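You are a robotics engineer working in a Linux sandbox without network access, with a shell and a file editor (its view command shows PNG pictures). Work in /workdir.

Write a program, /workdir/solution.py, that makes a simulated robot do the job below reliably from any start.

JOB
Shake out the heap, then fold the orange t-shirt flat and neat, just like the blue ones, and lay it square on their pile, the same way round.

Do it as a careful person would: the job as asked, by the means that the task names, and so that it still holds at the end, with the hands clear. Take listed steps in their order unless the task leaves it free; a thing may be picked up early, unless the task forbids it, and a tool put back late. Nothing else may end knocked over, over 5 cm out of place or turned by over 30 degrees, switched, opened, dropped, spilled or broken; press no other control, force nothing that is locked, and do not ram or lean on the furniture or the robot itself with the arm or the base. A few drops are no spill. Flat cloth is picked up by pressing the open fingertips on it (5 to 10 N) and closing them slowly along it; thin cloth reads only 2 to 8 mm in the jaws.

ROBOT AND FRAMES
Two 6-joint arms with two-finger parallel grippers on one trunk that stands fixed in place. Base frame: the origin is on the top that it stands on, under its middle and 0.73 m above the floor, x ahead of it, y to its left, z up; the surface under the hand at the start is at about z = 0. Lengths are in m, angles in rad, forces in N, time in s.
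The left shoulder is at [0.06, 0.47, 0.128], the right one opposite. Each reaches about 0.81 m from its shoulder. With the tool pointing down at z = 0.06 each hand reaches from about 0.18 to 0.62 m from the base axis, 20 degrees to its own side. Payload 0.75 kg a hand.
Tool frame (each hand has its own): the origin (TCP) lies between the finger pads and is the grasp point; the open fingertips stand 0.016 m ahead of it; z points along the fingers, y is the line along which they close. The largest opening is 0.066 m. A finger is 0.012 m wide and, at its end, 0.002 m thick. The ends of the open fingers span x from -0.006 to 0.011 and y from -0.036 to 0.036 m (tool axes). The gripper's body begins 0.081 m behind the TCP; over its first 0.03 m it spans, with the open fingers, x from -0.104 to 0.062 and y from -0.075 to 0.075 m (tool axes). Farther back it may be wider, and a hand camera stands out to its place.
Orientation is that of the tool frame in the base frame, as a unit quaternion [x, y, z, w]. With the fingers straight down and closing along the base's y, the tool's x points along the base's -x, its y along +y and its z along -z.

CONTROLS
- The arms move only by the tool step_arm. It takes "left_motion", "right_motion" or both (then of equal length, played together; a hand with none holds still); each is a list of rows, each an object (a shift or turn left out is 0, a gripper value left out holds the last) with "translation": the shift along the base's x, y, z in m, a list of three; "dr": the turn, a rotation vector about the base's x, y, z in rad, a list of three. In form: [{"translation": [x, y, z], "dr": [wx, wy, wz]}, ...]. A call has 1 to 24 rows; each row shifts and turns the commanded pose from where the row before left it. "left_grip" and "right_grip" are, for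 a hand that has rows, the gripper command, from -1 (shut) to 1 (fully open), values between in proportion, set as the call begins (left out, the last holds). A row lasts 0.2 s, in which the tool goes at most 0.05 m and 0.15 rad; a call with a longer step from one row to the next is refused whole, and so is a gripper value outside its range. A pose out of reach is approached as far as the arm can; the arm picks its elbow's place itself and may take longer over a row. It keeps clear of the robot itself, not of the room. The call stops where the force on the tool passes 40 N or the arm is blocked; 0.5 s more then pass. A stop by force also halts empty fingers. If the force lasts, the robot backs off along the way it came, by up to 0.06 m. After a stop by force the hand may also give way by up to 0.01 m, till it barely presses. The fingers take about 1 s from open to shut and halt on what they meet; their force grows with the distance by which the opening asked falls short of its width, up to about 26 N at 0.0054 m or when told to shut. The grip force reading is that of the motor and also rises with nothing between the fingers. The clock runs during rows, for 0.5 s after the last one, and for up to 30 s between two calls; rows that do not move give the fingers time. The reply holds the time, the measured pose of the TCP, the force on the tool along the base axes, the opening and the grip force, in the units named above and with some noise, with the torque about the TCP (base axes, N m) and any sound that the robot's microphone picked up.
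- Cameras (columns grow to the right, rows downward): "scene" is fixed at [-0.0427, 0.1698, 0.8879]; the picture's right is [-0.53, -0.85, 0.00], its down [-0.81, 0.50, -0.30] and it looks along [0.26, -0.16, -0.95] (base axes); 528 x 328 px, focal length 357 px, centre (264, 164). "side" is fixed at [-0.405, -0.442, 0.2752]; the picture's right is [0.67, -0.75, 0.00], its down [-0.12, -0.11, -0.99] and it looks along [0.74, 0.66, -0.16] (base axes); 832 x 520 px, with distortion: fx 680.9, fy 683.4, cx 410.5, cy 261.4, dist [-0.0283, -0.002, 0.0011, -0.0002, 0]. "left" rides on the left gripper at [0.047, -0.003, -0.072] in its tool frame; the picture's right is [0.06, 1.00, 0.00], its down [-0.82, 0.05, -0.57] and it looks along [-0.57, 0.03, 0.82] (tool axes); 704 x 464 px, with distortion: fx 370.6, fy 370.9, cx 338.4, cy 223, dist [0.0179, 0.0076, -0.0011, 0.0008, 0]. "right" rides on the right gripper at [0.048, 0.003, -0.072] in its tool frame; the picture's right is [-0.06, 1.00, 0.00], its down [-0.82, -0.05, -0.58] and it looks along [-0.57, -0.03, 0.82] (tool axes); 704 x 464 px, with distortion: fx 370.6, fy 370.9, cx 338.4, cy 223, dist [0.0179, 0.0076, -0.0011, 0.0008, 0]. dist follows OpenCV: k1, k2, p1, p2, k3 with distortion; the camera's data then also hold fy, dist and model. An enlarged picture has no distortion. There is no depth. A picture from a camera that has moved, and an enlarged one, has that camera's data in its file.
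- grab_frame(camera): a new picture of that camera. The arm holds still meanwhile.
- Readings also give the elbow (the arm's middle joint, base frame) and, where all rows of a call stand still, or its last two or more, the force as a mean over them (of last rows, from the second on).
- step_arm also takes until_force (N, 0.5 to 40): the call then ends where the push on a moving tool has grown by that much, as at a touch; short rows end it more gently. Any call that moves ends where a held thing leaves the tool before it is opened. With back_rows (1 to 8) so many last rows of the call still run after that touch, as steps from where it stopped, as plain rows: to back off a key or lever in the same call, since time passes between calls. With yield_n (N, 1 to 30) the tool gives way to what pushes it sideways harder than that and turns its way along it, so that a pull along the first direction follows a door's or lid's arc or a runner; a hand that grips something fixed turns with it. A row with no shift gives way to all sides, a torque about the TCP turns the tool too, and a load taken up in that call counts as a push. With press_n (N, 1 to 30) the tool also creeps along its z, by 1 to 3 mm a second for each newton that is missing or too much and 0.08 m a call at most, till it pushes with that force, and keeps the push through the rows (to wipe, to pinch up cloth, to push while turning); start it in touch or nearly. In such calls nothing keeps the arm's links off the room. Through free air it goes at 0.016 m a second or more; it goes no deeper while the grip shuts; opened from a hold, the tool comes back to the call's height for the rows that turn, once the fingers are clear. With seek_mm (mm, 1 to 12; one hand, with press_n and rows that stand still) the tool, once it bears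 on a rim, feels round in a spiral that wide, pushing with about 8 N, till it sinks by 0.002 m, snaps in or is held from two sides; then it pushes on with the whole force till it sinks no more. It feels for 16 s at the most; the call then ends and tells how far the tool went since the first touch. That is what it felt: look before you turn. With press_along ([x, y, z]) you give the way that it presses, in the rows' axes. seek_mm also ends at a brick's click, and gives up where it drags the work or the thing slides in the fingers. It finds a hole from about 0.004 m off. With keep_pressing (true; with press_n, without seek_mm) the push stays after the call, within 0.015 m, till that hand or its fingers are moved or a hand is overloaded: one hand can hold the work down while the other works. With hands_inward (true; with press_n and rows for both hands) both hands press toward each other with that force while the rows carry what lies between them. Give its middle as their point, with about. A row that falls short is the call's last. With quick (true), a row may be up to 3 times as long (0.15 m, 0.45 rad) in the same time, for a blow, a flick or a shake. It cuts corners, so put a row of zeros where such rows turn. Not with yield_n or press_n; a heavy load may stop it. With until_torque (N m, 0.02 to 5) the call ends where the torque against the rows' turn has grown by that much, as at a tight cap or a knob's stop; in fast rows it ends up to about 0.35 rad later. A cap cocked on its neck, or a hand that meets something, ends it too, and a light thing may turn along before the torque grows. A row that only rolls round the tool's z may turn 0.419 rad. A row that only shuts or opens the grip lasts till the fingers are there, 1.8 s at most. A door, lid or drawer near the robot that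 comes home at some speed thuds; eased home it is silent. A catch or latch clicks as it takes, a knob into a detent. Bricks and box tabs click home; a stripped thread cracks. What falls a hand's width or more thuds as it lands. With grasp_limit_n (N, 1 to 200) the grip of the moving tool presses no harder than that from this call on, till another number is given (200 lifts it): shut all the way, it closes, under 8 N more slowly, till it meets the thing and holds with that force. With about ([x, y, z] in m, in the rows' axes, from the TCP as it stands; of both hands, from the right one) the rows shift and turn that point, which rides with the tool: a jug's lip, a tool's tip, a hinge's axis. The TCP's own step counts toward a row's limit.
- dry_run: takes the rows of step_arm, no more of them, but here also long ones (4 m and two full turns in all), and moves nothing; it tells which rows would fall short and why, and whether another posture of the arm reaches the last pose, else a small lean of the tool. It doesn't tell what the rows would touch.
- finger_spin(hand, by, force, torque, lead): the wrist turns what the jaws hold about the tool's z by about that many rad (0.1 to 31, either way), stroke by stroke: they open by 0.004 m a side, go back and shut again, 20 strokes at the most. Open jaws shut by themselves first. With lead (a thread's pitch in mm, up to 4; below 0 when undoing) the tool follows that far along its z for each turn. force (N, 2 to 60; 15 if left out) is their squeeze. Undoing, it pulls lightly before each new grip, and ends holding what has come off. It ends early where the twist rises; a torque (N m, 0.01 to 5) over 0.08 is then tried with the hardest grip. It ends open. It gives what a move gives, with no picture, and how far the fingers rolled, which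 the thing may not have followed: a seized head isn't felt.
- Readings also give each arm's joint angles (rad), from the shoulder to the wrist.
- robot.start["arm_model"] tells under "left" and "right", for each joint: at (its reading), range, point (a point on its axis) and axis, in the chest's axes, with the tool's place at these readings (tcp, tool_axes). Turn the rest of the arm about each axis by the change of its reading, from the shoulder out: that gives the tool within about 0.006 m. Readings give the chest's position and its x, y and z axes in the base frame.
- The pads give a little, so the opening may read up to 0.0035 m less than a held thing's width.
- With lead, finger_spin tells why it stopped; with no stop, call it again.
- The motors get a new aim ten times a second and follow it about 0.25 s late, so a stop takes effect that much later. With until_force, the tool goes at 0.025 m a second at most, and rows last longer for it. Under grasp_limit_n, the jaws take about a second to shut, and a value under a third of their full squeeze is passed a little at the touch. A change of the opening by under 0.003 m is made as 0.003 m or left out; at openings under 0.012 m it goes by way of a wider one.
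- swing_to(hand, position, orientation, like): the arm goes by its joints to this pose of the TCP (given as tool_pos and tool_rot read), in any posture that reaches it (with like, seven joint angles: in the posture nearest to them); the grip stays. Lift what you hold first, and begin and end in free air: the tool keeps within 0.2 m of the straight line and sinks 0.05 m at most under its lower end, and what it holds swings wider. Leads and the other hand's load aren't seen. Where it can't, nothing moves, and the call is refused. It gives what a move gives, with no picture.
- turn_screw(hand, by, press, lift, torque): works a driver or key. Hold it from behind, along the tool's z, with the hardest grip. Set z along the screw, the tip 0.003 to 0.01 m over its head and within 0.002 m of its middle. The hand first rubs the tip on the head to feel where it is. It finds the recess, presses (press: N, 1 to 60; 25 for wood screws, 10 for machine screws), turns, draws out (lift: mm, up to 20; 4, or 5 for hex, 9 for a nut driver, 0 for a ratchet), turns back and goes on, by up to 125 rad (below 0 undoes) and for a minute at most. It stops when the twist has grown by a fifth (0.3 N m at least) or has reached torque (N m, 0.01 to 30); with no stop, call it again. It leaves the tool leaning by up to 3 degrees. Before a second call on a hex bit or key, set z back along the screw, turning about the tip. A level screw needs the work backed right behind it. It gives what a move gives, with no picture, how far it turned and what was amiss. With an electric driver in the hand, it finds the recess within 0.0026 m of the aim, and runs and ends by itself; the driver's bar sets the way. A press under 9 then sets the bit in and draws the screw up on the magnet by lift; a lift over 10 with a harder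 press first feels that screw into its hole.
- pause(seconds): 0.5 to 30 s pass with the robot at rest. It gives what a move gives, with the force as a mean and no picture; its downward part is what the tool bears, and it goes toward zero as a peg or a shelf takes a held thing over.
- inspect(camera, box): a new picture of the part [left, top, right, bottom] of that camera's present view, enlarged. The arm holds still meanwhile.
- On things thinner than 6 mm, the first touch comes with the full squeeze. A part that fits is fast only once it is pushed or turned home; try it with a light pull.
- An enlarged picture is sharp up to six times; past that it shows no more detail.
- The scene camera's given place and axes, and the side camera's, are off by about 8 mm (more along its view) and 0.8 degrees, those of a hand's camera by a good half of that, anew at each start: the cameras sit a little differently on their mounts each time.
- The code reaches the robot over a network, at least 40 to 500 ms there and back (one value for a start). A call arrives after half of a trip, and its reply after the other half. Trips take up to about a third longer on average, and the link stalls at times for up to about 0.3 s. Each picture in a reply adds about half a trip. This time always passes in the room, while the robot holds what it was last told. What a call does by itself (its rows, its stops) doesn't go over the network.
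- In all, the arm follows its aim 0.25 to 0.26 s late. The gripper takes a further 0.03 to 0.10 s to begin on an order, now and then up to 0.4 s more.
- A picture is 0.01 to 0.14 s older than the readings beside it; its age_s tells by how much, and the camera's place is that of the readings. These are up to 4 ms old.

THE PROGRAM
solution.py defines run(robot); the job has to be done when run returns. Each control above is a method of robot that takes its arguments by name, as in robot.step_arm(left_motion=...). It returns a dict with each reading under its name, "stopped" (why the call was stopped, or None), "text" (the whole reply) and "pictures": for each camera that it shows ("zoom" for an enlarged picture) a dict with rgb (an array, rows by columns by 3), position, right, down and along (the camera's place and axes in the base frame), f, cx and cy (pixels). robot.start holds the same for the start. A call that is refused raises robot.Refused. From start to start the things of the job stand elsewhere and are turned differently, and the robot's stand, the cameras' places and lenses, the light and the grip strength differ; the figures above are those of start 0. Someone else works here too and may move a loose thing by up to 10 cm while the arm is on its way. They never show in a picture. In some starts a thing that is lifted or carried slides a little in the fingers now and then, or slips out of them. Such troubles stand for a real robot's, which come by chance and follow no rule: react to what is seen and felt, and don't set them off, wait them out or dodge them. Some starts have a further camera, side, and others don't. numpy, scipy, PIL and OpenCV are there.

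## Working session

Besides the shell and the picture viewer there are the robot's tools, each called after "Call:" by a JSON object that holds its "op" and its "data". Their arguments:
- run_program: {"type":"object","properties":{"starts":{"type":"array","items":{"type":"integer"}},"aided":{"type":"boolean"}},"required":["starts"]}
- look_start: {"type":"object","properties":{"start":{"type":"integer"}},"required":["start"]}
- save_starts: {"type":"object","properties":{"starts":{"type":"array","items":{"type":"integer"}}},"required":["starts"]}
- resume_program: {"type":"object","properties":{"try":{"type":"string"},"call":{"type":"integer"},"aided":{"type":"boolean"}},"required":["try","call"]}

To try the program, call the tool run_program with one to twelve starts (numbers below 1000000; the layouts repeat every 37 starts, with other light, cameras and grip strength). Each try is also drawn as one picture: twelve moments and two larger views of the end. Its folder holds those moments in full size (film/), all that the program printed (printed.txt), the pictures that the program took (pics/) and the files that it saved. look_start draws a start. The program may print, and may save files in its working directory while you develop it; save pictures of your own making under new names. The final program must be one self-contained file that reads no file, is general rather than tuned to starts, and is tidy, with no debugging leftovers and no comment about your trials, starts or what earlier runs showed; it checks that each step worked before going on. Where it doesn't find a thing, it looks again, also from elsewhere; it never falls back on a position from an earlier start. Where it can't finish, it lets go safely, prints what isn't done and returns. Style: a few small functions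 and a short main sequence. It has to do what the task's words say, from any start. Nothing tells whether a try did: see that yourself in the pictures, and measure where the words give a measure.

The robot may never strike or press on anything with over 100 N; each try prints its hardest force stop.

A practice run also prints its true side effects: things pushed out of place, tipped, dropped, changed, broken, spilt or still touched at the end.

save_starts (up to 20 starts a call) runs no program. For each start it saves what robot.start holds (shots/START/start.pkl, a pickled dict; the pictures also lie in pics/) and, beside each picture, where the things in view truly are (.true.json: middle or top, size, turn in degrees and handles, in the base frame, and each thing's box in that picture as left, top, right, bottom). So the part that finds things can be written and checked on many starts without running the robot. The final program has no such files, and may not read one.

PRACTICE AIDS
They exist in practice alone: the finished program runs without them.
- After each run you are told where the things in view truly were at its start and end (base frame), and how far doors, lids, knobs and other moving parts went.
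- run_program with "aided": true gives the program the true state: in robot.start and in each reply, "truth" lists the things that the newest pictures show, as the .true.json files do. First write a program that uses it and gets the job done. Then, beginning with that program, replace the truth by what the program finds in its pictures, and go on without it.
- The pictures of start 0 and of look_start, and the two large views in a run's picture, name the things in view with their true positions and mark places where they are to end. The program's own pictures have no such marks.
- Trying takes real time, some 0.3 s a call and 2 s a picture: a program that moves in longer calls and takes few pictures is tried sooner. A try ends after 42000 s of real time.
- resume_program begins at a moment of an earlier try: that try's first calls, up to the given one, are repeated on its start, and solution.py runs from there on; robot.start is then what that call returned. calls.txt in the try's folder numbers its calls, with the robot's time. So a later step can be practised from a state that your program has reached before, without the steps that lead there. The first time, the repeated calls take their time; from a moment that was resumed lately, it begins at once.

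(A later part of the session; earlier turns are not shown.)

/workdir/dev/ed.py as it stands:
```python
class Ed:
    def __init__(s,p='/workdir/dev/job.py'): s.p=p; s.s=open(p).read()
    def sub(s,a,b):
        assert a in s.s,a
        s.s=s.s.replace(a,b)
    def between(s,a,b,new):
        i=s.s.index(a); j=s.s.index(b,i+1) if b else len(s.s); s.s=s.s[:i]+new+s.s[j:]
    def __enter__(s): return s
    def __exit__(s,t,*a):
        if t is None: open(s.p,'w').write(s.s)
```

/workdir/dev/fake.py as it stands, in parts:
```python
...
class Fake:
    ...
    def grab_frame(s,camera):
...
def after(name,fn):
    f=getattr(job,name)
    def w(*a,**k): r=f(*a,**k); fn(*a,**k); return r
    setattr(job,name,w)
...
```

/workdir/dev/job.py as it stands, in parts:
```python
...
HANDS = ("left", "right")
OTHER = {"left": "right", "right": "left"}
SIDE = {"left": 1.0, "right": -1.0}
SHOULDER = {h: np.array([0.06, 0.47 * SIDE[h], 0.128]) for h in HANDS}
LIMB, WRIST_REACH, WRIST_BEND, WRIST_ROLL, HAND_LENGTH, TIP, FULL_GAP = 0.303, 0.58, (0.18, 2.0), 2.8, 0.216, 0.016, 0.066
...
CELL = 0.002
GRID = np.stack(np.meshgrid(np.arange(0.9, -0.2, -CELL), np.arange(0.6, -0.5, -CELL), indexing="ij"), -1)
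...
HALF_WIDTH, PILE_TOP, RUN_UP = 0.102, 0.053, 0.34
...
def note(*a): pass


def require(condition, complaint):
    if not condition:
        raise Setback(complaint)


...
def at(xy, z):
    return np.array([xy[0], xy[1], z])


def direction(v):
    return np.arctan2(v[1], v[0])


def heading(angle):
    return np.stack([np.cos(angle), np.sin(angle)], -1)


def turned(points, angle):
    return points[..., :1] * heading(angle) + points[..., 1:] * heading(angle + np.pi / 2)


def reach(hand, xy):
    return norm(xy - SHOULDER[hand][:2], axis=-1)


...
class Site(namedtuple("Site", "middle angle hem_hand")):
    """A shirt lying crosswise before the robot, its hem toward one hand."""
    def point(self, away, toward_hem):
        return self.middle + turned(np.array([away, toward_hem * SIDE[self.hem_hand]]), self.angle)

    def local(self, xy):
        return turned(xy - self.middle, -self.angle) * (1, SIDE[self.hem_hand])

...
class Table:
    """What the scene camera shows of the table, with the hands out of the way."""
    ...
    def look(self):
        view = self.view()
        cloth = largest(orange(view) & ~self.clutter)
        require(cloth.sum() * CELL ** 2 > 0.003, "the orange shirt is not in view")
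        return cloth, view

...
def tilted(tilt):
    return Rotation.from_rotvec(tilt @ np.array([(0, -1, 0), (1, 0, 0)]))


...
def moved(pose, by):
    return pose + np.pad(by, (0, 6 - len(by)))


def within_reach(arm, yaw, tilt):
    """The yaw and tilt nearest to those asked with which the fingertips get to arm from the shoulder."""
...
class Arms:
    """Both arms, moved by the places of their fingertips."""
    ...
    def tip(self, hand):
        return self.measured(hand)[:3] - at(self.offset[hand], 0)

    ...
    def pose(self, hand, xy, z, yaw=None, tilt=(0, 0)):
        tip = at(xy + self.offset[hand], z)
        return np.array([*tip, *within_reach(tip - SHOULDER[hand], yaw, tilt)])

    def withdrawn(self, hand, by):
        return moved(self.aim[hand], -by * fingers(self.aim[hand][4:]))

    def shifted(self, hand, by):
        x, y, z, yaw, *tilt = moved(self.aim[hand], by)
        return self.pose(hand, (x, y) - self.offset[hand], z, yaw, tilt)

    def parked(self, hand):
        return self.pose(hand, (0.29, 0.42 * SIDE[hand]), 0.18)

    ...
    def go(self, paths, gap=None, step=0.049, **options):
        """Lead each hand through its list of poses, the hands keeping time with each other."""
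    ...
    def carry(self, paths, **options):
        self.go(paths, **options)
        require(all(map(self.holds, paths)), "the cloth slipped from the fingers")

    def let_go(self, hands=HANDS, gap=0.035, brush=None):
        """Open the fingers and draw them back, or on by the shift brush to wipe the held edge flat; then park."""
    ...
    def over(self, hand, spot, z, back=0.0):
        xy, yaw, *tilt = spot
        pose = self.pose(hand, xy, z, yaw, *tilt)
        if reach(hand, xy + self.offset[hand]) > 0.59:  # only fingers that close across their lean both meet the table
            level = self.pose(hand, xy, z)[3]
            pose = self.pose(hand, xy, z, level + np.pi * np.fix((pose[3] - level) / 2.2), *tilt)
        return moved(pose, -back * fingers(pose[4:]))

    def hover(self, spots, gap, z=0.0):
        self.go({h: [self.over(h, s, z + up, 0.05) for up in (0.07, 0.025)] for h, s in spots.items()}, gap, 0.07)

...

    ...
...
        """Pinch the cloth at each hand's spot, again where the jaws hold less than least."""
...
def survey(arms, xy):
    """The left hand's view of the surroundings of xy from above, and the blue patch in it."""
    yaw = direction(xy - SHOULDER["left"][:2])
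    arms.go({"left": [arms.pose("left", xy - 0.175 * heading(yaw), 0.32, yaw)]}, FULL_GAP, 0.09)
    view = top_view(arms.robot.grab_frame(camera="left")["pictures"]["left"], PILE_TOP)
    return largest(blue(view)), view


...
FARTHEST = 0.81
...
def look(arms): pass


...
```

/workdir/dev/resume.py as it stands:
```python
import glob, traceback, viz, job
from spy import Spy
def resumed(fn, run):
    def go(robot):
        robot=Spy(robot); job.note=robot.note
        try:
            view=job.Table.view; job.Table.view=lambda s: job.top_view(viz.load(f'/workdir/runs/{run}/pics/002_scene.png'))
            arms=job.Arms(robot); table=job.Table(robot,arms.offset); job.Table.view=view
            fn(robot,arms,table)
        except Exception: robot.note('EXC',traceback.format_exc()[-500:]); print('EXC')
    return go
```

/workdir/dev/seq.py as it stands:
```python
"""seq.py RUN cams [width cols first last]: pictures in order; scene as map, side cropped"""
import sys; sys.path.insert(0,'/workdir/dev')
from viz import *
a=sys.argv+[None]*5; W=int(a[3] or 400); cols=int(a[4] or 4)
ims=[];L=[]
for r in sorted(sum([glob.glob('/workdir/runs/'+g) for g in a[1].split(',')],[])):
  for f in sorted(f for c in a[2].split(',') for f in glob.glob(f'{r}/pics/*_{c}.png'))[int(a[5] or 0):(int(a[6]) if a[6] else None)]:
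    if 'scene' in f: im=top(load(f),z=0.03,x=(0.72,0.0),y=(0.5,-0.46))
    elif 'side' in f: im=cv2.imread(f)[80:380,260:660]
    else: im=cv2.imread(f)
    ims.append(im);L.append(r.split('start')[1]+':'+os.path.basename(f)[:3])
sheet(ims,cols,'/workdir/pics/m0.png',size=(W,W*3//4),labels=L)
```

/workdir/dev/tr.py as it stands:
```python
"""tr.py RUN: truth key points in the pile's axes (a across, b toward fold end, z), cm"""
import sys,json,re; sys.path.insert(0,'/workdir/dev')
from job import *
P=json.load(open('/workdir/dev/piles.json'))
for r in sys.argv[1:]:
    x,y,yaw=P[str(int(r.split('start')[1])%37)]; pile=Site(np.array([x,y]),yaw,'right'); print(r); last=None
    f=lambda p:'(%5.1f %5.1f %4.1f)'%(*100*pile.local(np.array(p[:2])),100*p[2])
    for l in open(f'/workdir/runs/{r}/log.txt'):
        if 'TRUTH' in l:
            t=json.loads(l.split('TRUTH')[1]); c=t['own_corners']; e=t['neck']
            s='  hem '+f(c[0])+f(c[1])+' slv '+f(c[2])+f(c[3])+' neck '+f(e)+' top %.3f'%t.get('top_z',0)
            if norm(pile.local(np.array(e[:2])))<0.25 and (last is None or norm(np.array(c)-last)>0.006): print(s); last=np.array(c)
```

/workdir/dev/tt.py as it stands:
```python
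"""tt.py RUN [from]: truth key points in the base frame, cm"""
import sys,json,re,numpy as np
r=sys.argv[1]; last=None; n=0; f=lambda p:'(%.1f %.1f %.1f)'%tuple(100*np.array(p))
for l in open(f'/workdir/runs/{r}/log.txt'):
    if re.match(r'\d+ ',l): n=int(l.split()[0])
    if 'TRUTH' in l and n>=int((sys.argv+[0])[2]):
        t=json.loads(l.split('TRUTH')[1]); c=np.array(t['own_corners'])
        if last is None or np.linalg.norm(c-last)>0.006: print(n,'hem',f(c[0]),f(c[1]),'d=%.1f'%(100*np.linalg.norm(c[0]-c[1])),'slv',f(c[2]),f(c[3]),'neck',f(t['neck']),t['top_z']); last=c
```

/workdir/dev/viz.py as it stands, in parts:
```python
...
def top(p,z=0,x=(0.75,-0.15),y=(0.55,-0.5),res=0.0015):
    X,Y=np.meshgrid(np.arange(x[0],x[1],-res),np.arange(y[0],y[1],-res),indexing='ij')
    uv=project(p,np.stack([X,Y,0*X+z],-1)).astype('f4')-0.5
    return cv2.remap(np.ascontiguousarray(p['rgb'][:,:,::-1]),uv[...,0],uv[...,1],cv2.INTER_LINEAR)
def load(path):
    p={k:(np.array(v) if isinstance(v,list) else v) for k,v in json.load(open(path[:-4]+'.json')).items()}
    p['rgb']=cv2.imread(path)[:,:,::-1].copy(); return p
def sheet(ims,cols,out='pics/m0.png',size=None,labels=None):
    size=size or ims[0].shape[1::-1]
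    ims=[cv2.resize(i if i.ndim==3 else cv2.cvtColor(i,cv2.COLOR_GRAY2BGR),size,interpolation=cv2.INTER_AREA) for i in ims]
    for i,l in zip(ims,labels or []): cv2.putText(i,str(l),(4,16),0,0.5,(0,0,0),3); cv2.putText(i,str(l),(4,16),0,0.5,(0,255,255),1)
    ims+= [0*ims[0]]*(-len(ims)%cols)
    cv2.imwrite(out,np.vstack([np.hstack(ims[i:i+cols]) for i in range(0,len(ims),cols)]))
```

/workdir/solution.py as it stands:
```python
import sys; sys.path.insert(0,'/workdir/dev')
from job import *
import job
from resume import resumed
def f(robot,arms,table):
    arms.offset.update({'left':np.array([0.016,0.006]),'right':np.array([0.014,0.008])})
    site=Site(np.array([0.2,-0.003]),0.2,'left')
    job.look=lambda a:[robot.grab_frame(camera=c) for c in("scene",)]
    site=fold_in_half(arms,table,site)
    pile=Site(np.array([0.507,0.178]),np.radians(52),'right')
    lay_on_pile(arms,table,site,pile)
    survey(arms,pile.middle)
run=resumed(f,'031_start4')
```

```bash
cd /workdir && cp dev/job.py dev/job_v9_032.py && PYTHONPATH=dev python3 - <<'E'
from ed import Ed
with Ed() as e:
    e.between('    def pinch(self, spots, z=0.0):','    def take(self', '''    def press(self, paths, gap=None, step=0.049):
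        self.go(paths, gap, step, press_n=6, press_along=[0, 0, -1])

    def touch(self, spots, z=0.0):
        """Press the open fingertips on each hand's (place, yaw, tilt)."""
        for slack in (0.0, 0.01):
            low = {h: z + slack + np.interp(reach(h, s[0]), (0.55, 0.72), (0.004, 0.022)) for h, s in spots.items()}
            with suppress(Setback):
                return self.press({h: [self.over(h, s, low[h] + up) for up in [0.03] + 7 * [0]] for h, s in spots.items()})

    def pinch(self, spots, z=0.0, stages=()):
        """Touch the spots and close the fingers, settling at each gap in stages; True if all hold cloth."""
        self.touch(spots, z)
        for gap in stages:
            self.press({h: 5 * [moved(self.aim[h], (0, 0, -0.002))] for h in spots}, gap)
        for _ in range(2):
            with suppress(Setback):
                self.press({h: [self.withdrawn(h, 0.0004 * i) for i in range(1, 6)] for h in spots}, 0)
                break
        return all(map(self.holds, spots))

''')
    e.sub('def take(self, spots, cloth, gap=0.036, least=0.0004):','def take(self, spots, cloth, gap=0.036, least=0.0004, stages=()):')
    e.sub('            self.pinch(spots)\n','            self.pinch(spots, stages=stages)\n')
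    e.between('def corner(cloth, site','def survey(', '''def slide(arms, hand, site, goal, b=0.0):
    """Press the open fingers on the shirt's middle line, b from the site's middle, and slide it to the goal."""
    turn = goal.angle - site.angle
    spot = site.point(0, b), -SIDE[hand] - turn / 2
    arms.hover({hand: spot}, FULL_GAP)
    arms.touch({hand: spot}, 0.004)
    arms.press({hand: [arms.pose(hand, goal.point(0, b), arms.aim[hand][2], spot[1] + turn)]}, step=0.02)
    arms.let_go([hand], FULL_GAP)


def squared(cloth, site):
    """The site of the smallest rectangle round the cloth, and that rectangle's size."""
    middle, _, degrees = cv2.minAreaRect(GRID[cloth].astype(np.float32))
    site = Site(np.array(middle), np.unwrap([site.angle, np.radians(degrees)], period=np.pi / 2)[1], site.hem_hand)
    return site, np.ptp(site.local(GRID[cloth]), axis=0) + CELL


def corner(cloth, site, side, end, inside):
    """The spot, in the site's axes, that lies so far inside one side and one end of the cloth."""
    a, b = (site.local(GRID[cloth]) * (side, end)).T
    line = np.percentile(a[abs(np.percentile(b, 97) - 0.03 - b) < 0.015], 98) + 0.004 - inside[0]
    return np.array([line, np.percentile(b[abs(line - a) < 0.008], 99) + 0.002 - inside[1]]) * (side, end)


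def edge_grip(hand, across, inward, pitch):
    """The tilt of a hand on an edge that runs along across from the right hand: inward along it, and by pitch to its left."""
    return turned(np.array([-SIDE[hand] * inward, pitch]), across)


def fold_in_half(arms, table, site):
    """Slide the hem to where both hands reach it, draw the shirt back by it, and lay it on the shoulders."""
    far, near = site.hem_hand, OTHER[site.hem_hand]
    goal = Site((0.21, -0.135 * SIDE[far]) - arms.offset[near], 0.0, far)
    slide(arms, near, site, goal, -0.13)
    cloth, _ = table.look()
    site, size = squared(cloth, goal)
    across, sides, inward = site.angle + np.pi * (far == "right"), {near: -1, far: 1}, {near: 0.1, far: 0.45}
    holds = {h: corner(cloth, site, side, 1, (0.024, 0.018)) for h, side in sides.items()}
    spots = {h: (site.point(*q), site.angle, edge_grip(h, across, inward[h], -0.12)) for h, q in holds.items()}
    require(arms.take(spots, cloth, 0.045, 0.0015), "the hem could not be picked up")
    note("hem", site, size.round(3), holds)
    way = (0.03, 0.04, 0), (0.19, 0.06, -0.2), (0.11, 0.15, 0), (-0.01, 0.17, 0.2), (-0.125, 0.135, 0.5), (-0.195, 0.07, 0.6), (-0.216, 0.025, 0.6)
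    paths = {h: [arms.pose(h, site.point(*site.local(arms.tip(h)[:2]) + (0, b)), z, site.angle, edge_grip(h, across, inward[h], pitch))
                 for b, z, pitch in way] for h in HANDS}
    arms.carry({h: path[:2] for h, path in paths.items()}, step=0.04)
    arms.carry({h: path[2:] for h, path in paths.items()})
    arms.let_go(brush=site.point(0, -0.035) - site.middle)
    return site


def take_shoulders(arms, table, site):
    """Turn the folded shirt's collar away from the robot and pinch all its layers at the shoulders. Returns its site."""
    site, size = squared(table.look()[0], site)
    goal = Site(np.array([0.215, -0.08]), SIDE[site.hem_hand] * np.pi / 2, site.hem_hand)
    slide(arms, OTHER[site.hem_hand], site, goal)
    cloth, _ = table.look()
    site, size = squared(cloth, goal)
    note("packet", site, size.round(3))
    across = site.angle % np.pi
    spots = {h: (site.point(*corner(cloth, site, SIDE[h] * SIDE[site.hem_hand], -1, (0.026, 0.027))), across, edge_grip(h, across, INWARD[h], 0.3))
             for h in HANDS}
    require(arms.take(spots, cloth, FULL_GAP, 0.0035, (0.044, 0.024)), "the folded shirt could not be picked up")
    return site


def holding(hand, tip, across, pitch):
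    """The pose of a hand that carries a shoulder, the cloth leaving it downward and by pitch to the left of across."""
    arm = tip - SHOULDER[hand]
    arm *= min(1, FARTHEST / norm(arm))
    tilt = np.array(within_reach(arm, across, edge_grip(hand, across, INWARD[hand], pitch))[1:])
    normal = tilted(-tilt).apply(at(np.cos(pitch) * heading(across + np.pi / 2), np.sin(pitch)))
    return np.array([*SHOULDER[hand] + arm, np.unwrap([across, direction(normal) - np.pi / 2])[1], *tilt])


def lay_on_pile(arms, table, site, pile):
    """Lift the shirt by its shoulders, which turns its front up, and draw it onto the pile, the fold first."""
    take_shoulders(arms, table, site)
    look(arms)
    apart = (arms.tip("left") - arms.tip("right"))[:2]
    held, across = np.mean([arms.aim[h][:2] for h in HANDS], 0), direction(apart)
    note("span", round(norm(apart), 3))

    def lead(way, **options):
        arms.carry({h: [holding(h, at((x, y) + SIDE[h] * norm(apart) / 2 * heading(angle), z), angle, pitch)
                        for x, y, z, angle, pitch in way] for h in HANDS}, **options)

    def rising(b, z, pitch):
        return [*held + b * heading(across + np.pi / 2), z, across, pitch]

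    def landing(b, z, pitch):
        return [*pile.point(0, b), PILE_TOP + z, pile.angle, pitch]
    lead([rising(0.02, 0.1, 0.3), *np.linspace(rising(0.05, 0.29, 0), landing(0.125, 0.245, 0), 5)])
    look(arms)
    lead([landing(0.115, 0.19, -0.1), landing(0.035, 0.145, -0.4), landing(-0.035, 0.08, -0.7), landing(-0.067, 0.025, -0.8)], step=0.035)
    look(arms)
    arms.let_go(gap=0.025, brush=pile.point(0, -0.04) - pile.middle)


''')
    e.sub('FARTHEST = 0.81\n','FARTHEST = 0.81\nINWARD = {"left": 0.3, "right": 0.65}\n')
E
cat > /tmp/t.py <<'E'
import sys; sys.path.insert(0,'/workdir/dev')
from fake import *
piles=json.load(open('/workdir/dev/piles.json'))
def slid(arms,hand,site,goal,b=0):
    q=goal.local(GRID); arms.robot.cloth=(abs(q[...,0])<0.1)&(abs(q[...,1])<(0.23 if b else 0.115))
after('slide',slid)
for n,hh,k in((0,'left','0'),(22,'left','10'),(22,'left','3'),(22,'right','3'),(22,'right','23'),(22,'right','5'),(0,'right','0')):
    job.note=lambda *a:0
    f=Fake(n); arms=Arms(f); arms.go({h:[arms.parked(h)] for h in HANDS}); table=Table(f,arms.offset); site=table.sites[hh]; print(n,hh,k,site[:2])
    job.look=lambda a:print('     ',*[(a.aim[h].round(2).tolist(),round(float(a.now[h+'_joint angles'][6]),1)) for h in HANDS])
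    q=site.local(GRID); f.cloth=(abs(q[...,0])<0.105)&(abs(q[...,1])<0.225)
    site=fold_in_half(arms,table,site); q=site.local(GRID); f.cloth=(abs(q[...,0])<0.105)&(abs(q[...,1]-0.08)<0.118)
    lay_on_pile(arms,table,site,Site(np.array(piles[k][:2]),piles[k][2],'right'))
    print('  ',f.s['time_s'],list({w[0]:w for w in f.warn}.values())[:4])
E
python3 /tmp/t.py
```

```text
0 left 0 (array([ 0.205 , -0.0025]), np.float64(0.20844065383819882))
      ([0.32, -0.01, 0.0, 1.57, -0.3, -0.3], 2.3) ([0.32, -0.16, 0.0, 1.57, -0.3, 0.65], -1.7)
      ([0.64, 0.16, 0.3, 1.26, 0.62, -0.67], 1.6) ([0.57, 0.03, 0.3, 0.97, 0.72, 0.91], -0.3)
      ([0.47, 0.25, 0.08, 0.96, 0.49, -0.6], 0.4) ([0.4, 0.12, 0.08, 1.31, 1.02, 0.22], 0.4)
   57.9 []
22 left 10 (array([ 0.2057, -0.0042]), np.float64(0.19271886920884762))
      ([0.32, -0.01, 0.0, 1.57, -0.3, -0.3], 2.3) ([0.32, -0.16, 0.0, 1.57, -0.3, 0.65], -1.7)
      ([0.69, 0.16, 0.3, 0.0, 0.87, -0.67], 0.3) ([0.55, 0.1, 0.3, 0.77, 0.91, 1.06], 0.1)
      ([0.62, 0.34, 0.08, 0.27, 0.02, -0.85], 0.1) ([0.45, 0.24, 0.08, 1.86, 0.62, 1.12], -0.8)
   59.6 [(53.0, 'r', [0.6, 0.21, -0.0, 0.6], [0.45, 0.22, 0.09]), (56.1, 'r', [0.55, 0.1, 0.4, 0.54], [0.41, 0.17, 0.17])]
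22 left 3 (array([ 0.2057, -0.0042]), np.float64(0.19271886920884762))
      ([0.32, -0.01, 0.0, 1.57, -0.3, -0.3], 2.3) ([0.32, -0.16, 0.0, 1.57, -0.3, 0.65], -1.7)
      ([0.7, 0.22, 0.3, 0.66, 0.82, -0.62], 0.8) ([0.59, 0.11, 0.3, 0.83, 1.04, 1.14], 0.0)
      ([0.56, 0.35, 0.08, 0.67, 0.35, -0.78], 0.0) ([0.45, 0.24, 0.08, 1.83, 0.62, 1.12], -0.8)
   58.6 [(47.5, 'r', [0.6, 0.23, -0.0, 0.57], [0.58, 0.1, 0.3]), (52.5, 'r', [0.6, 0.2, -0.0, 0.6], [0.47, 0.21, 0.14]), (55.2, 'r', [0.54, 0.1, 0.44, 0.53], [0.4, 0.16, 0.17])]
22 right 3 (array([0.2086, 0.0099]), np.float64(-0.25099837016070947))
      ([0.32, -0.01, 0.0, 1.57, -0.3, -0.3], 2.3) ([0.32, -0.16, 0.0, 1.57, -0.3, 0.65], -1.7)
      ([0.7, 0.22, 0.3, 0.66, 0.82, -0.62], 0.8) ([0.59, 0.11, 0.3, 0.83, 1.04, 1.14], 0.0)
      ([0.56, 0.35, 0.08, 0.67, 0.35, -0.78], 0.0) ([0.45, 0.24, 0.08, 1.83, 0.62, 1.12], -0.8)
   58.6 [(47.5, 'r', [0.6, 0.23, -0.0, 0.57], [0.58, 0.1, 0.3]), (52.5, 'r', [0.6, 0.2, -0.0, 0.6], [0.47, 0.21, 0.14]), (55.2, 'r', [0.54, 0.1, 0.44, 0.53], [0.4, 0.16, 0.17])]
22 right 23 (array([0.2086, 0.0099]), np.float64(-0.25099837016070947))
      ([0.32, -0.01, 0.0, 1.57, -0.3, -0.3], 2.3) ([0.32, -0.16, 0.0, 1.57, -0.3, 0.65], -1.7)
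      ([0.72, 0.22, 0.3, 0.92, 0.91, -0.64], 1.0) ([0.62, 0.09, 0.29, 0.79, 1.09, 1.1], -0.0)
      ([0.56, 0.34, 0.08, 0.83, 0.47, -0.71], 0.1) ([0.47, 0.22, 0.08, 1.79, 0.65, 1.07], -0.8)
   58.8 [(47.5, 'r', [0.6, 0.22, -0.0, 0.58], [0.61, 0.08, 0.3]), (52.6, 'r', [0.6, 0.23, -0.0, 0.59], [0.61, 0.09, 0.25])]
22 right 5 (array([0.2086, 0.0099]), np.float64(-0.25099837016070947))
      ([0.32, -0.01, 0.0, 1.57, -0.3, -0.3], 2.3) ([0.32, -0.16, 0.0, 1.57, -0.3, 0.65], -1.7)
      ([0.69, 0.19, 0.3, 0.34, 0.81, -0.64], 0.6) ([0.56, 0.11, 0.3, 0.83, 0.96, 1.1], 0.0)
      ([0.58, 0.35, 0.08, 0.48, 0.2, -0.83], 0.0) ([0.44, 0.24, 0.08, 1.85, 0.61, 1.13], -0.8)
   58.9 [(52.6, 'r', [0.6, 0.2, -0.0, 0.6], [0.46, 0.22, 0.14]), (55.4, 'r', [0.55, 0.08, 0.53, 0.54], [0.4, 0.18, 0.17])]
0 right 0 (array([ 0.2065, -0.0049]), np.float64(-0.3301972875012614))
      ([0.32, -0.01, 0.0, 1.57, -0.3, -0.3], 2.3) ([0.32, -0.16, 0.0, 1.57, -0.3, 0.65], -1.7)
      ([0.64, 0.16, 0.3, 1.26, 0.62, -0.67], 1.6) ([0.57, 0.03, 0.3, 0.97, 0.72, 0.91], -0.3)
      ([0.47, 0.25, 0.08, 0.96, 0.49, -0.6], 0.4) ([0.4, 0.12, 0.08, 1.31, 1.02, 0.22], 0.4)
   58.2 []
```

```bash
cd /workdir && sed -i 's/for c in("scene",)/for c in("scene","left","right")/' solution.py
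```

```text
(no output)
```

Call:
{"op": "resume_program", "data": {"try": "031_start4", "call": 57, "aided": true}}

```text
start 4: the program ran to its end; ended at 200 s after 47 calls; force stops 0; side effects: none; picture: runs/033_start4/film.png
truly, at the start (base frame, m): orange t-shirt middle [0.138, -0.108, 0.036], its own corners (two of the hem, then the upper outer ends) [[0.186, -0.167, 0.002], [0.117, -0.121, 0.002], [0.201, -0.022, 0.001], [0.121, -0.205, 0.001]], the middle of its top edge [0.114, -0.001, 0.001], 17% lying open; folded blue t-shirt middle [0.507, 0.178, 0.043], turned 52.0 degrees; folded blue t-shirt middle [0.498, 0.188, 0.022], turned 50.0 degrees; guest laundry board middle [0.513, 0.18, 0.007], turned 51.0 degrees
truly, at the end (base frame, m): orange t-shirt middle [0.517, 0.152, 0.07], its own corners (two of the hem, then the upper outer ends) [[0.464, 0.197, 0.093], [0.469, 0.26, 0.079], [0.477, 0.111, 0.063], [0.537, 0.183, 0.073]], the middle of its top edge [0.462, 0.193, 0.084], 24% lying open; folded blue t-shirt middle [0.507, 0.178, 0.043], turned 52.0 degrees; folded blue t-shirt middle [0.499, 0.188, 0.022], turned 50.0 degrees; guest laundry board middle [0.513, 0.18, 0.007], turned 51.0 degrees
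truly, parts that move: airer winch crank turns from 0 (shut) to 1440 (open) degrees: 0 at the start, 0 to 0 on the way, 0 at the end
```

```bash
cd /workdir; R=$(ls runs | tail -1); echo $R; dev/lg $R 200 | cut -c1-240; python3 dev/tt.py $R; python3 dev/tr.py $R | tail -3; rm -f pics/m0.png; python3 dev/seq.py $R scene,left,right 400 4
```

```text
033_start4
1   t=124.1 R[0.2421,-0.1238,0.0941] F[1.4,1.3,3.1] q=0.0 n=0 g=0.0659
2  press_n=6 t=126.3 R[0.243,-0.1217,0.0197] F[0.6,1.1,10.9] q=0.0 n=0 g=0.0656
3  press_n=6 t=128.6 R[0.2126,-0.2592,0.0205] F[4.3,9.3,10.7] q=0.0 n=0 g=0.0656
4   t=130.8 R[0.3013,-0.4061,0.1951] F[-5.7,-2.4,-4.1] q=0.0 n=0 g=0.0659
6   t=133.7 L[0.3081,0.1068,0.0867] F[2.7,-1.0,4.5] q=0.7 n=0 g=0.0454 R[0.1272,0.0905,0.0857] F[-1.6,-20.4,-3.1] q=1.5 n=0 g=0.0448
sight right [0.12  0.084] [0.026 0.012] 0.001
sight left [0.259 0.09 ] [0.018 0.016] 0.006
9  press_n=6 t=136.6 L[0.2887,0.1106,0.0141] F[3.9,1.0,9.6] q=0.7 n=1 g=0.0461 R[0.1427,0.0973,0.0165] F[-0.8,-0.8,9.8] q=1.5 n=0 g=0.0445
10  press_n=6 t=143.0 L[0.2872,0.1089,0.0133] F[-6.4,8.2,7.1] q=0.7 n=8 g=0.0048 R[0.1438,0.0971,0.0163] F[-0.4,-6.2,8.2] q=1.5 n=24 g=0.0038
hem Site(middle=array([ 0.1948,-0.1339]),angle=(0.017),hem_hand='left') [0.191 0.489] {'right': array([-0.071 , 0.2193]),'left': array([0.0686,0.2226])}
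11  t=145.3 L[0.2876,0.2997,0.0692] F[9.0,-4.1,-2.7] q=0.3 n=6 g=0.0042 R[0.1417,0.2695,0.0604] F[-1.4,-20.3,1.5] q=1.5 n=25 g=0.0038
12  t=148.9 L[0.2895,-0.0985,0.0363] F[-5.7,11.8,1.4] q=1.1 n=6 g=0.0042 R[0.1475,-0.1269,0.0444] F[0.5,0.9,4.7] q=0.9 n=25 g=0.0035
13   t=152.8 L[0.3142,0.432,0.1964] F[9.2,-0.7,2.6] q=0.0 n=0 g=0.0352 R[0.3111,-0.4035,0.1982] F[-7.6,-0.9,-4.3] q=0.0 n=0 g=0.0346
15   t=155.2 R[0.211,-0.0374,0.0947] F[1.8,0.7,3.5] q=1.0 n=0 g=0.0656
16  press_n=6 t=157.4 R[0.2112,-0.0358,0.0216] F[-1.3,-1.9,10.2] q=1.0 n=0 g=0.0653
17  press_n=6 t=160.3 R[0.2362,-0.0627,0.0221] F[1.1,9.8,11.3] q=-0.6 n=0 g=0.0653
18   t=163.1 R[0.3148,-0.4045,0.1946] F[7.8,2.7,0.6] q=0.0 n=0 g=0.0656
packet Site(middle=array([ 0.2233,-0.0875]),angle=(1.530),hem_hand='left') [0.215 0.248]
20   t=166.0 L[0.3484,0.0257,0.086] F[2.6,-1.7,3.2] q=2.3 n=0 g=0.0659 R[0.3359,-0.2028,0.0812] F[2.0,-1.1,4.3] q=-1.6 n=0 g=0.0656
sight left [ 0.307 -0.011] [0.016 0.016] 0.006
sight right [ 0.293 -0.17 ] [0.009 0.013] 0.02
23  press_n=6 t=169.1 L[0.3317,0.0113,0.0215] F[-4.6,6.6,6.9] q=2.3 n=0 g=0.0653 R[0.3078,-0.1704,0.0239] F[-0.3,-0.7,5.0] q=-1.7 n=0 g=0.0653
24  press_n=6 t=171.2 L[0.3307,0.0118,0.0178] F[-1.1,3.6,14.0] q=2.3 n=0 g=0.0426 R[0.3069,-0.1707,0.0208] F[-3.0,-7.2,14.6] q=-1.7 n=0 g=0.0429
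25  press_n=6 t=172.9 L[0.3332,0.0117,0.0148] F[-0.1,4.4,9.1] q=2.3 n=0 g=0.024 R[0.3095,-0.1707,0.0184] F[-0.1,-5.2,12.6] q=-1.7 n=0 g=0.0237
26  press_n=6 t=175.5 L[0.3316,0.0099,0.0134] F[0.1,0.9,8.9] q=2.3 n=14 g=0.007 R[0.3067,-0.1689,0.0176] F[-0.8,0.9,9.3] q=-1.7 n=25 g=0.0029
27  t=176.6 R[0.3061,-0.1741,0.0245] F[-6.3,0.9,7.9] q=-1.7 n=0 g=0.0643
28   t=177.8 R[0.3164,-0.1959,0.08] F[1.7,1.1,3.6] q=-1.6 n=0 g=0.0656
sight right [ 0.291 -0.167] [0.016 0.016] 0.02
30  press_n=6 t=180.4 R[0.3129,-0.1623,0.0238] F[-0.1,-2.1,6.9] q=-1.7 n=0 g=0.065
31  press_n=6 t=182.6 R[0.3133,-0.1629,0.0205] F[1.5,-7.2,18.0] q=-1.7 n=0 g=0.0426
32  press_n=6 t=184.2 R[0.3142,-0.1634,0.018] F[1.0,-6.2,14.1] q=-1.7 n=0 g=0.023
33  press_n=6 t=186.7 R[0.3132,-0.1618,0.0171] F[0.7,0.4,8.8] q=-1.7 n=25 g=0.0038
span 0.159
37  t=191.8 L[0.6455,0.1705,0.302] F[-13.8,4.1,-3.8] q=1.3 n=25 g=0.0045 R[0.5483,0.0265,0.2966] F[-6.4,-7.8,-0.4] q=-0.1 n=25 g=0.0035
41  t=195.1 L[0.4961,0.2918,0.0809] F[10.5,-2.2,-2.4] q=0.1 n=25 g=0.0042 R[0.393,0.147,0.0745] F[-2.6,-16.6,4.3] q=0.8 n=25 g=0.0032
45   t=198.9 L[0.3102,0.4368,0.1965] F[8.1,0.5,1.4] q=0.0 n=0 g=0.0253 R[0.3077,-0.4045,0.1938] F[-0.5,-1.1,-5.6] q=0.0 n=0 g=0.0253
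46   t=200.1 L[0.3759,0.2952,0.3384] F[-10.3,5.0,-9.8] q=-0.1 n=0 g=0.0653
0 hem (14.3 23.5 0.7) (19.6 24.4 2.2) d=5.6 slv (18.9 -10.8 1.8) (28.2 -11.0 0.5) neck (27.2 -21.6 0.2) 0.035
3 hem (17.9 11.4 0.7) (22.9 11.4 1.9) d=5.1 slv (16.4 -23.5 1.3) (25.5 -25.3 0.4) neck (22.6 -35.5 0.2) 0.028
4 hem (18.0 11.1 0.7) (23.0 11.0 1.9) d=5.1 slv (15.7 -24.4 1.6) (25.3 -25.6 0.5) neck (22.4 -35.9 0.2) 0.03
10 hem (16.4 12.3 1.4) (23.7 11.9 1.9) d=7.3 slv (15.2 -22.9 1.5) (24.8 -24.1 0.5) neck (21.9 -34.5 0.2) 0.03
11 hem (16.3 29.4 8.4) (23.7 30.3 7.2) d=7.6 slv (13.6 -2.8 1.5) (23.2 -4.6 0.5) neck (19.6 -14.8 0.2) 0.087
12 hem (17.8 -12.9 5.7) (23.8 -11.5 3.9) d=6.4 slv (13.7 -3.0 1.1) (23.2 -4.7 0.5) neck (19.4 -14.7 0.2) 0.057
13 hem (18.4 -15.2 1.4) (23.7 -13.8 0.8) d=5.5 slv (13.7 -3.0 1.1) (23.2 -4.7 0.5) neck (19.4 -14.7 0.2) 0.036
17 hem (34.8 -8.8 1.2) (33.6 -3.9 0.7) d=5.1 slv (22.3 -13.0 1.1) (24.6 -3.6 0.4) neck (34.3 -8.2 0.2) 0.038
18 hem (35.0 -9.2 1.2) (33.7 -4.2 0.7) d=5.2 slv (22.5 -13.7 1.1) (24.5 -4.3 0.5) neck (34.5 -8.5 0.2) 0.035
26 hem (35.2 -9.3 0.6) (34.1 -4.4 0.7) d=5.0 slv (23.0 -13.7 1.1) (25.2 -4.3 0.5) neck (34.2 -9.3 0.2) 0.035
27 hem (35.9 -8.9 0.7) (34.2 -4.3 0.7) d=4.9 slv (23.3 -13.9 1.1) (25.4 -4.4 0.5) neck (34.8 -8.9 0.2) 0.035
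37 hem (62.4 6.7 29.0) (63.3 12.1 31.2) d=5.9 slv (56.2 4.2 20.4) (63.5 10.7 21.0) neck (61.3 7.5 29.2) 0.324
39 hem (62.4 6.8 28.8) (63.4 12.1 31.1) d=5.9 slv (55.9 4.4 20.4) (63.2 11.0 20.9) neck (61.4 7.6 29.1) 0.323
41 hem (47.4 18.1 8.7) (47.5 24.9 9.3) d=6.8 slv (47.8 11.0 6.3) (53.7 18.2 7.3) neck (47.0 18.1 7.8) 0.106
45 hem (46.4 19.7 9.3) (46.9 26.0 7.9) d=6.5 slv (47.7 11.1 6.3) (53.7 18.3 7.3) neck (46.2 19.3 8.4) 0.104
  hem ( -1.5  16.0 28.8)(  3.3  13.5 31.1) slv ( -7.4  12.3 20.4)(  2.3  14.0 20.9) neck ( -1.5  14.7 29.1) top 0.323
  hem ( -1.8  -2.8  8.7)(  3.6  -6.9  9.3) slv ( -7.1   1.9  6.3)(  2.2   2.1  7.3) neck ( -2.0  -3.1  7.8) top 0.106
  hem ( -1.2  -4.6  9.3)(  4.1  -8.0  7.9) slv ( -7.1   1.8  6.3)(  2.2   2.1  7.3) neck ( -1.6  -4.5  8.4) top 0.104
```

View /workdir/pics/m0.png

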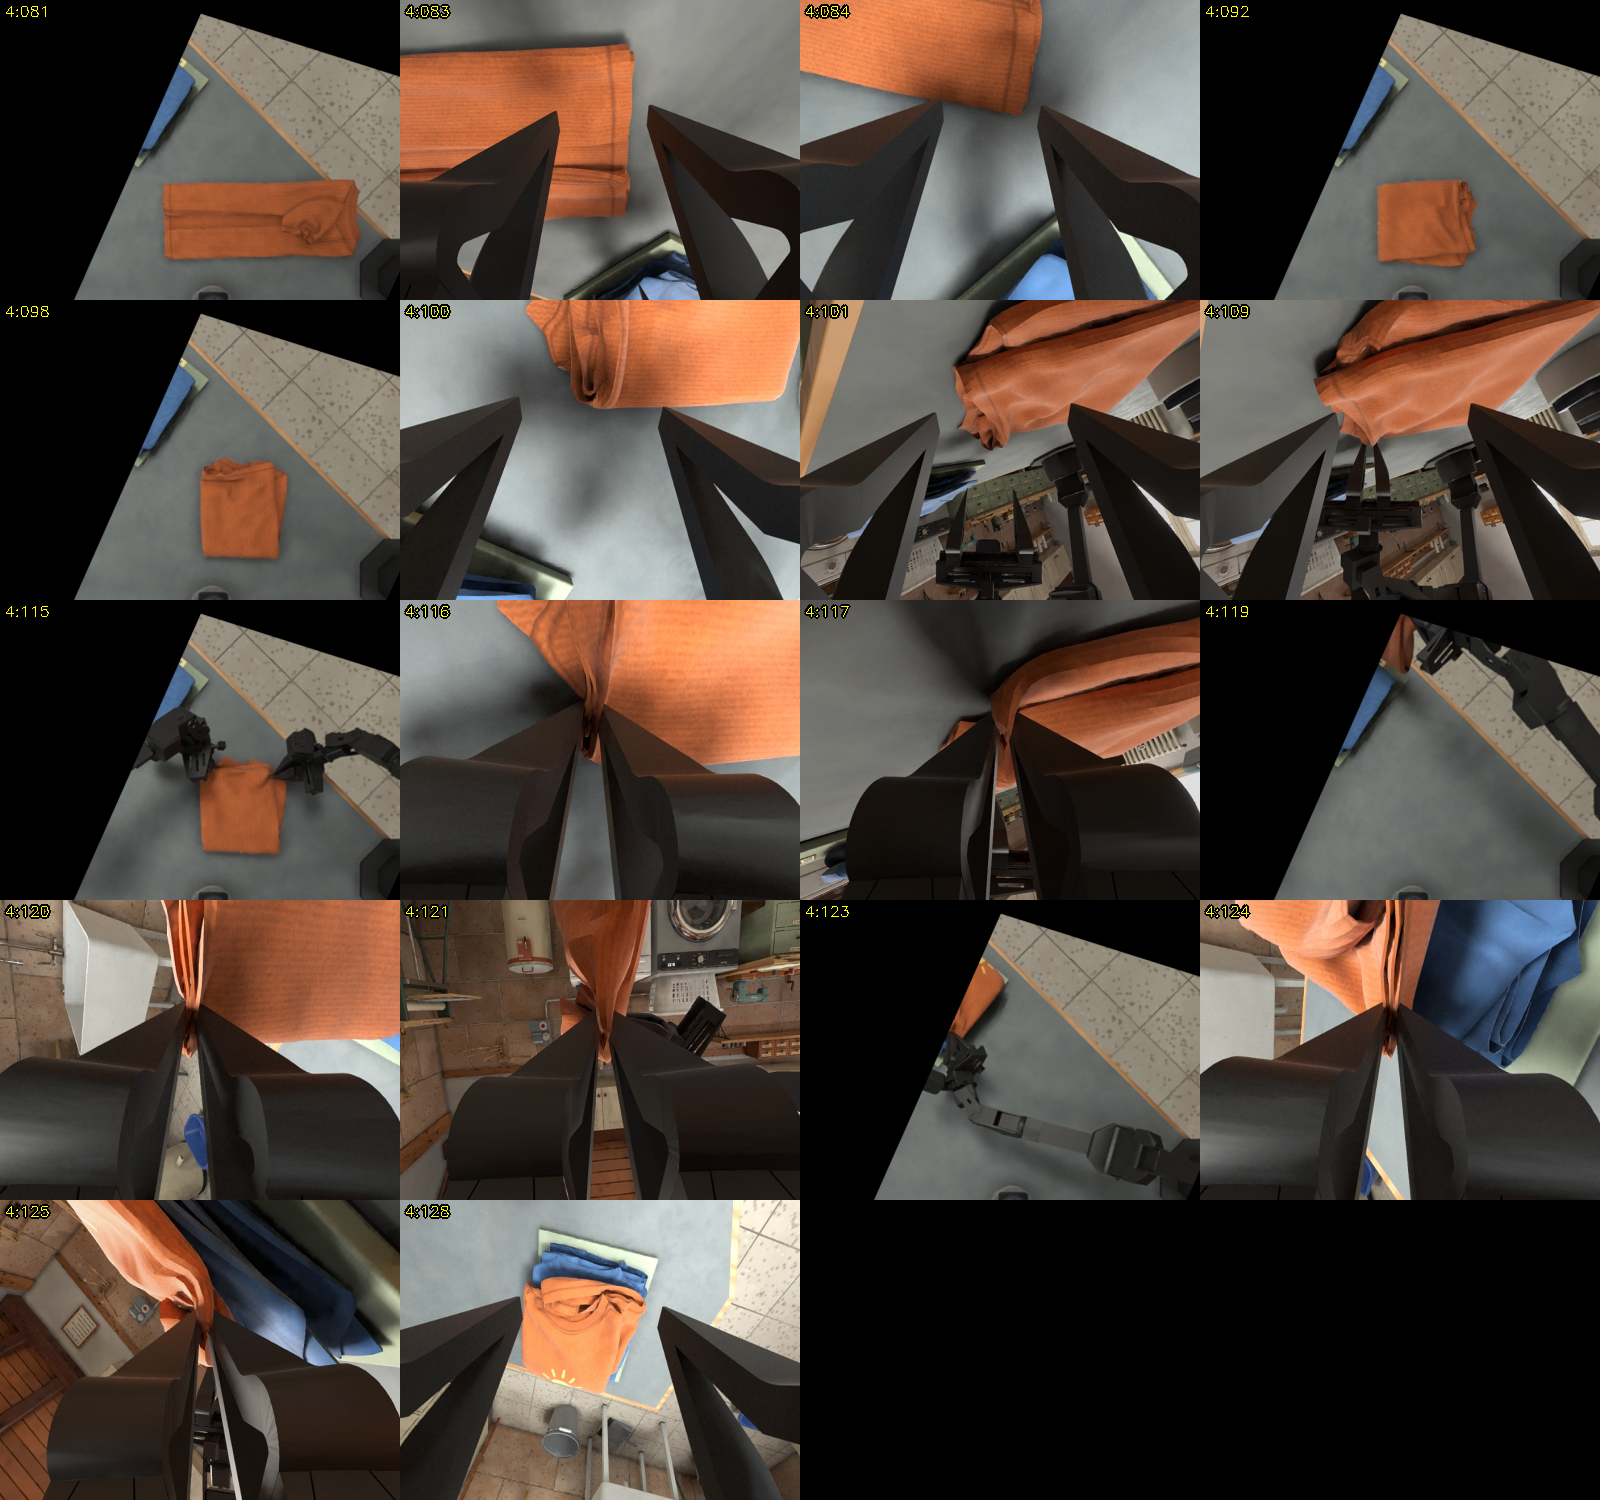

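```bash
cd /workdir && cat > dev/z.py <<'E'
"""z.py RUN n n n...: enlarged pictures; scene as a map of the work area, hand pictures whole or (n+c) cropped"""
import sys; sys.path.insert(0,'/workdir/dev')
from viz import *
ims=[];L=[]
for n in sys.argv[2:]:
    r=sys.argv[1]
    if ':' in n: r,n=n.split(':')
    f=glob.glob(f'/workdir/runs/{r}/pics/{int(n.rstrip("c")):03d}_*.png')[0]
    im=top(load(f),z=0.01,x=(0.42,0.06),y=(0.25,-0.29),res=0.001) if 'scene' in f else cv2.imread(f)
    if n.endswith('c'): im=im[20:320,120:570]
    ims.append(cv2.resize(im,(600,400),interpolation=cv2.INTER_CUBIC));L.append(n)
if os.path.exists('/workdir/pics/m0.png'): os.remove('/workdir/pics/m0.png')
sheet(ims,2 if len(ims) in(2,4) else min(3,len(ims)),'/workdir/pics/m0.png',labels=L)
E
python3 dev/z.py 033_start4 92 98 128c 100
```

```text
(no output)
```

View /workdir/pics/m0.png

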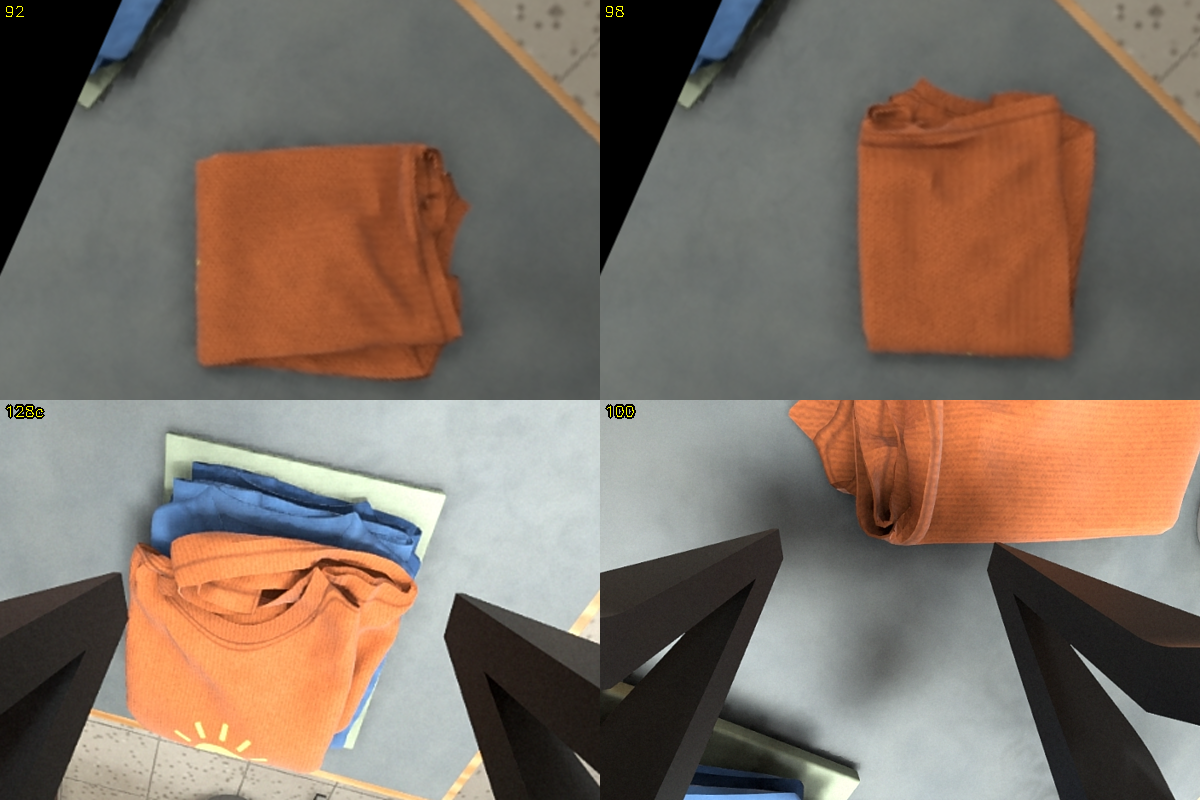

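```bash
cd /workdir && sed -n 70,78p runs/033_start4/calls.txt | cut -c1-150; cat > solution.py <<'E'
import sys; sys.path.insert(0,'/workdir/dev')
from job import *
import job
from resume import resumed
def f(robot,arms,table):
    arms.offset.update({'left':np.array([0.016,0.014]),'right':np.array([0.014,0.010])})
    look=lambda cs=("left","right"):[robot.grab_frame(camera=c) for c in cs]
    cloth,_=table.look()
    P=GRID[cloth]; x=P[:,0].max()-0.065; ys=P[abs(P[:,0]-x)<0.01][:,1]
    edge={'left':np.array([x,ys.max()]),'right':np.array([x,ys.min()])}
    def spot(h,inside): return edge[h]-(0,SIDE[h]*(inside+0.012)),0.0,(0,-SIDE[h]*1.0)
    spots={h:spot(h,-0.02) for h in HANDS}
    arms.hover(spots,0.045,0.019)
    arms.touch(spots,0.019); look()
    arms.press({h:[arms.shifted(h,(0,-SIDE[h]*0.05,0))] for h in HANDS},step=0.007); look()
    arms.go({h:5*[arms.aim[h]] for h in HANDS},0); look(("left","right","scene"))
run=resumed(f,'031_start4')
E
```

```text
70 152.8 s step_arm
71 153.0 s grab_frame
72 155.2 s step_arm
73 157.4 s step_arm
74 160.3 s step_arm
75 163.1 s step_arm
76 163.2 s grab_frame
77 166.0 s step_arm
78 166.1 s grab_frame
```

Call:
{"op": "resume_program", "data": {"try": "033_start4", "call": 75, "aided": true}}

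```text
start 4: the program ran to its end; ended at 178 s after 12 calls; force stops 0; side effects: gl tee is still touched; picture: runs/034_start4/film.png
truly, at the start (base frame, m): orange t-shirt middle [0.138, -0.108, 0.036], its own corners (two of the hem, then the upper outer ends) [[0.186, -0.167, 0.002], [0.117, -0.121, 0.002], [0.201, -0.022, 0.001], [0.121, -0.205, 0.001]], the middle of its top edge [0.114, -0.001, 0.001], 17% lying open; folded blue t-shirt middle [0.507, 0.178, 0.043], turned 52.0 degrees; folded blue t-shirt middle [0.498, 0.188, 0.022], turned 50.0 degrees; guest laundry board middle [0.513, 0.18, 0.007], turned 51.0 degrees
truly, at the end (base frame, m): orange t-shirt middle [0.224, -0.076, 0.012], its own corners (two of the hem, then the upper outer ends) [[0.349, -0.092, 0.013], [0.337, -0.043, 0.007], [0.225, -0.137, 0.011], [0.245, -0.043, 0.005]], the middle of its top edge [0.345, -0.085, 0.002], 25% lying open; folded blue t-shirt middle [0.508, 0.178, 0.043], turned 52.0 degrees; folded blue t-shirt middle [0.498, 0.188, 0.022], turned 50.0 degrees; guest laundry board middle [0.513, 0.18, 0.007], turned 51.0 degrees
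truly, parts that move: airer winch crank turns from 0 (shut) to 1440 (open) degrees: 0 at the start, 0 to 0 on the way, 0 at the end
```

```bash
cd /workdir && cat > dev/last <<'E'
#!/bin/bash
# last [cams] [width] [cols]: log, truth and pictures of the newest run
cd /workdir; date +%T; R=$(ls runs | tail -1); echo $R; dev/lg $R 200 | cut -c1-200 | { [ -n "$F" ] && cat || sed 's/ F\[[^]]*\]//g'; }; python3 dev/tt.py $R; python3 dev/tr.py $R | tail -2; rm -f pics/m0.png; python3 dev/seq.py $R ${1:-scene,left,right} ${2:-400} ${3:-4}
E
chmod +x dev/last; F=1 dev/last left,right 500 3
```

```text
12:49:09
034_start4
2   t=165.7 L[0.2977,0.0909,0.0872] F[-7.1,6.6,1.5] q=-0.1 n=0 g=0.0451 R[0.3035,-0.2479,0.0952] F[-5.2,-2.2,0.4] q=-0.3 n=0 g=0.0445
3  press_n=6 t=168.0 L[0.2945,0.0529,0.0238] F[-5.0,9.1,8.0] q=-0.2 n=0 g=0.0448 R[0.2992,-0.2105,0.0261] F[-6.6,-10.1,18.8] q=-0.5 n=0 g=0.0438
6  press_n=6 t=170.6 L[0.2989,0.006,0.0241] F[-5.5,15.2,8.8] q=-0.1 n=0 g=0.0451 R[0.2999,-0.1638,0.0255] F[-5.8,-8.3,5.2] q=-0.3 n=0 g=0.0445
9  t=177.4 L[0.2944,0.0039,0.0189] F[-3.9,5.9,2.9] q=-0.0 n=8 g=0.0077 R[0.2972,-0.161,0.0237] F[-5.0,-3.2,2.9] q=-0.3 n=25 g=0.0064
0 hem (35.0 -9.2 1.2) (33.7 -4.2 0.7) d=5.2 slv (22.5 -13.7 1.1) (24.5 -4.3 0.5) neck (34.5 -8.5 0.2) 0.035
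034_start4
```

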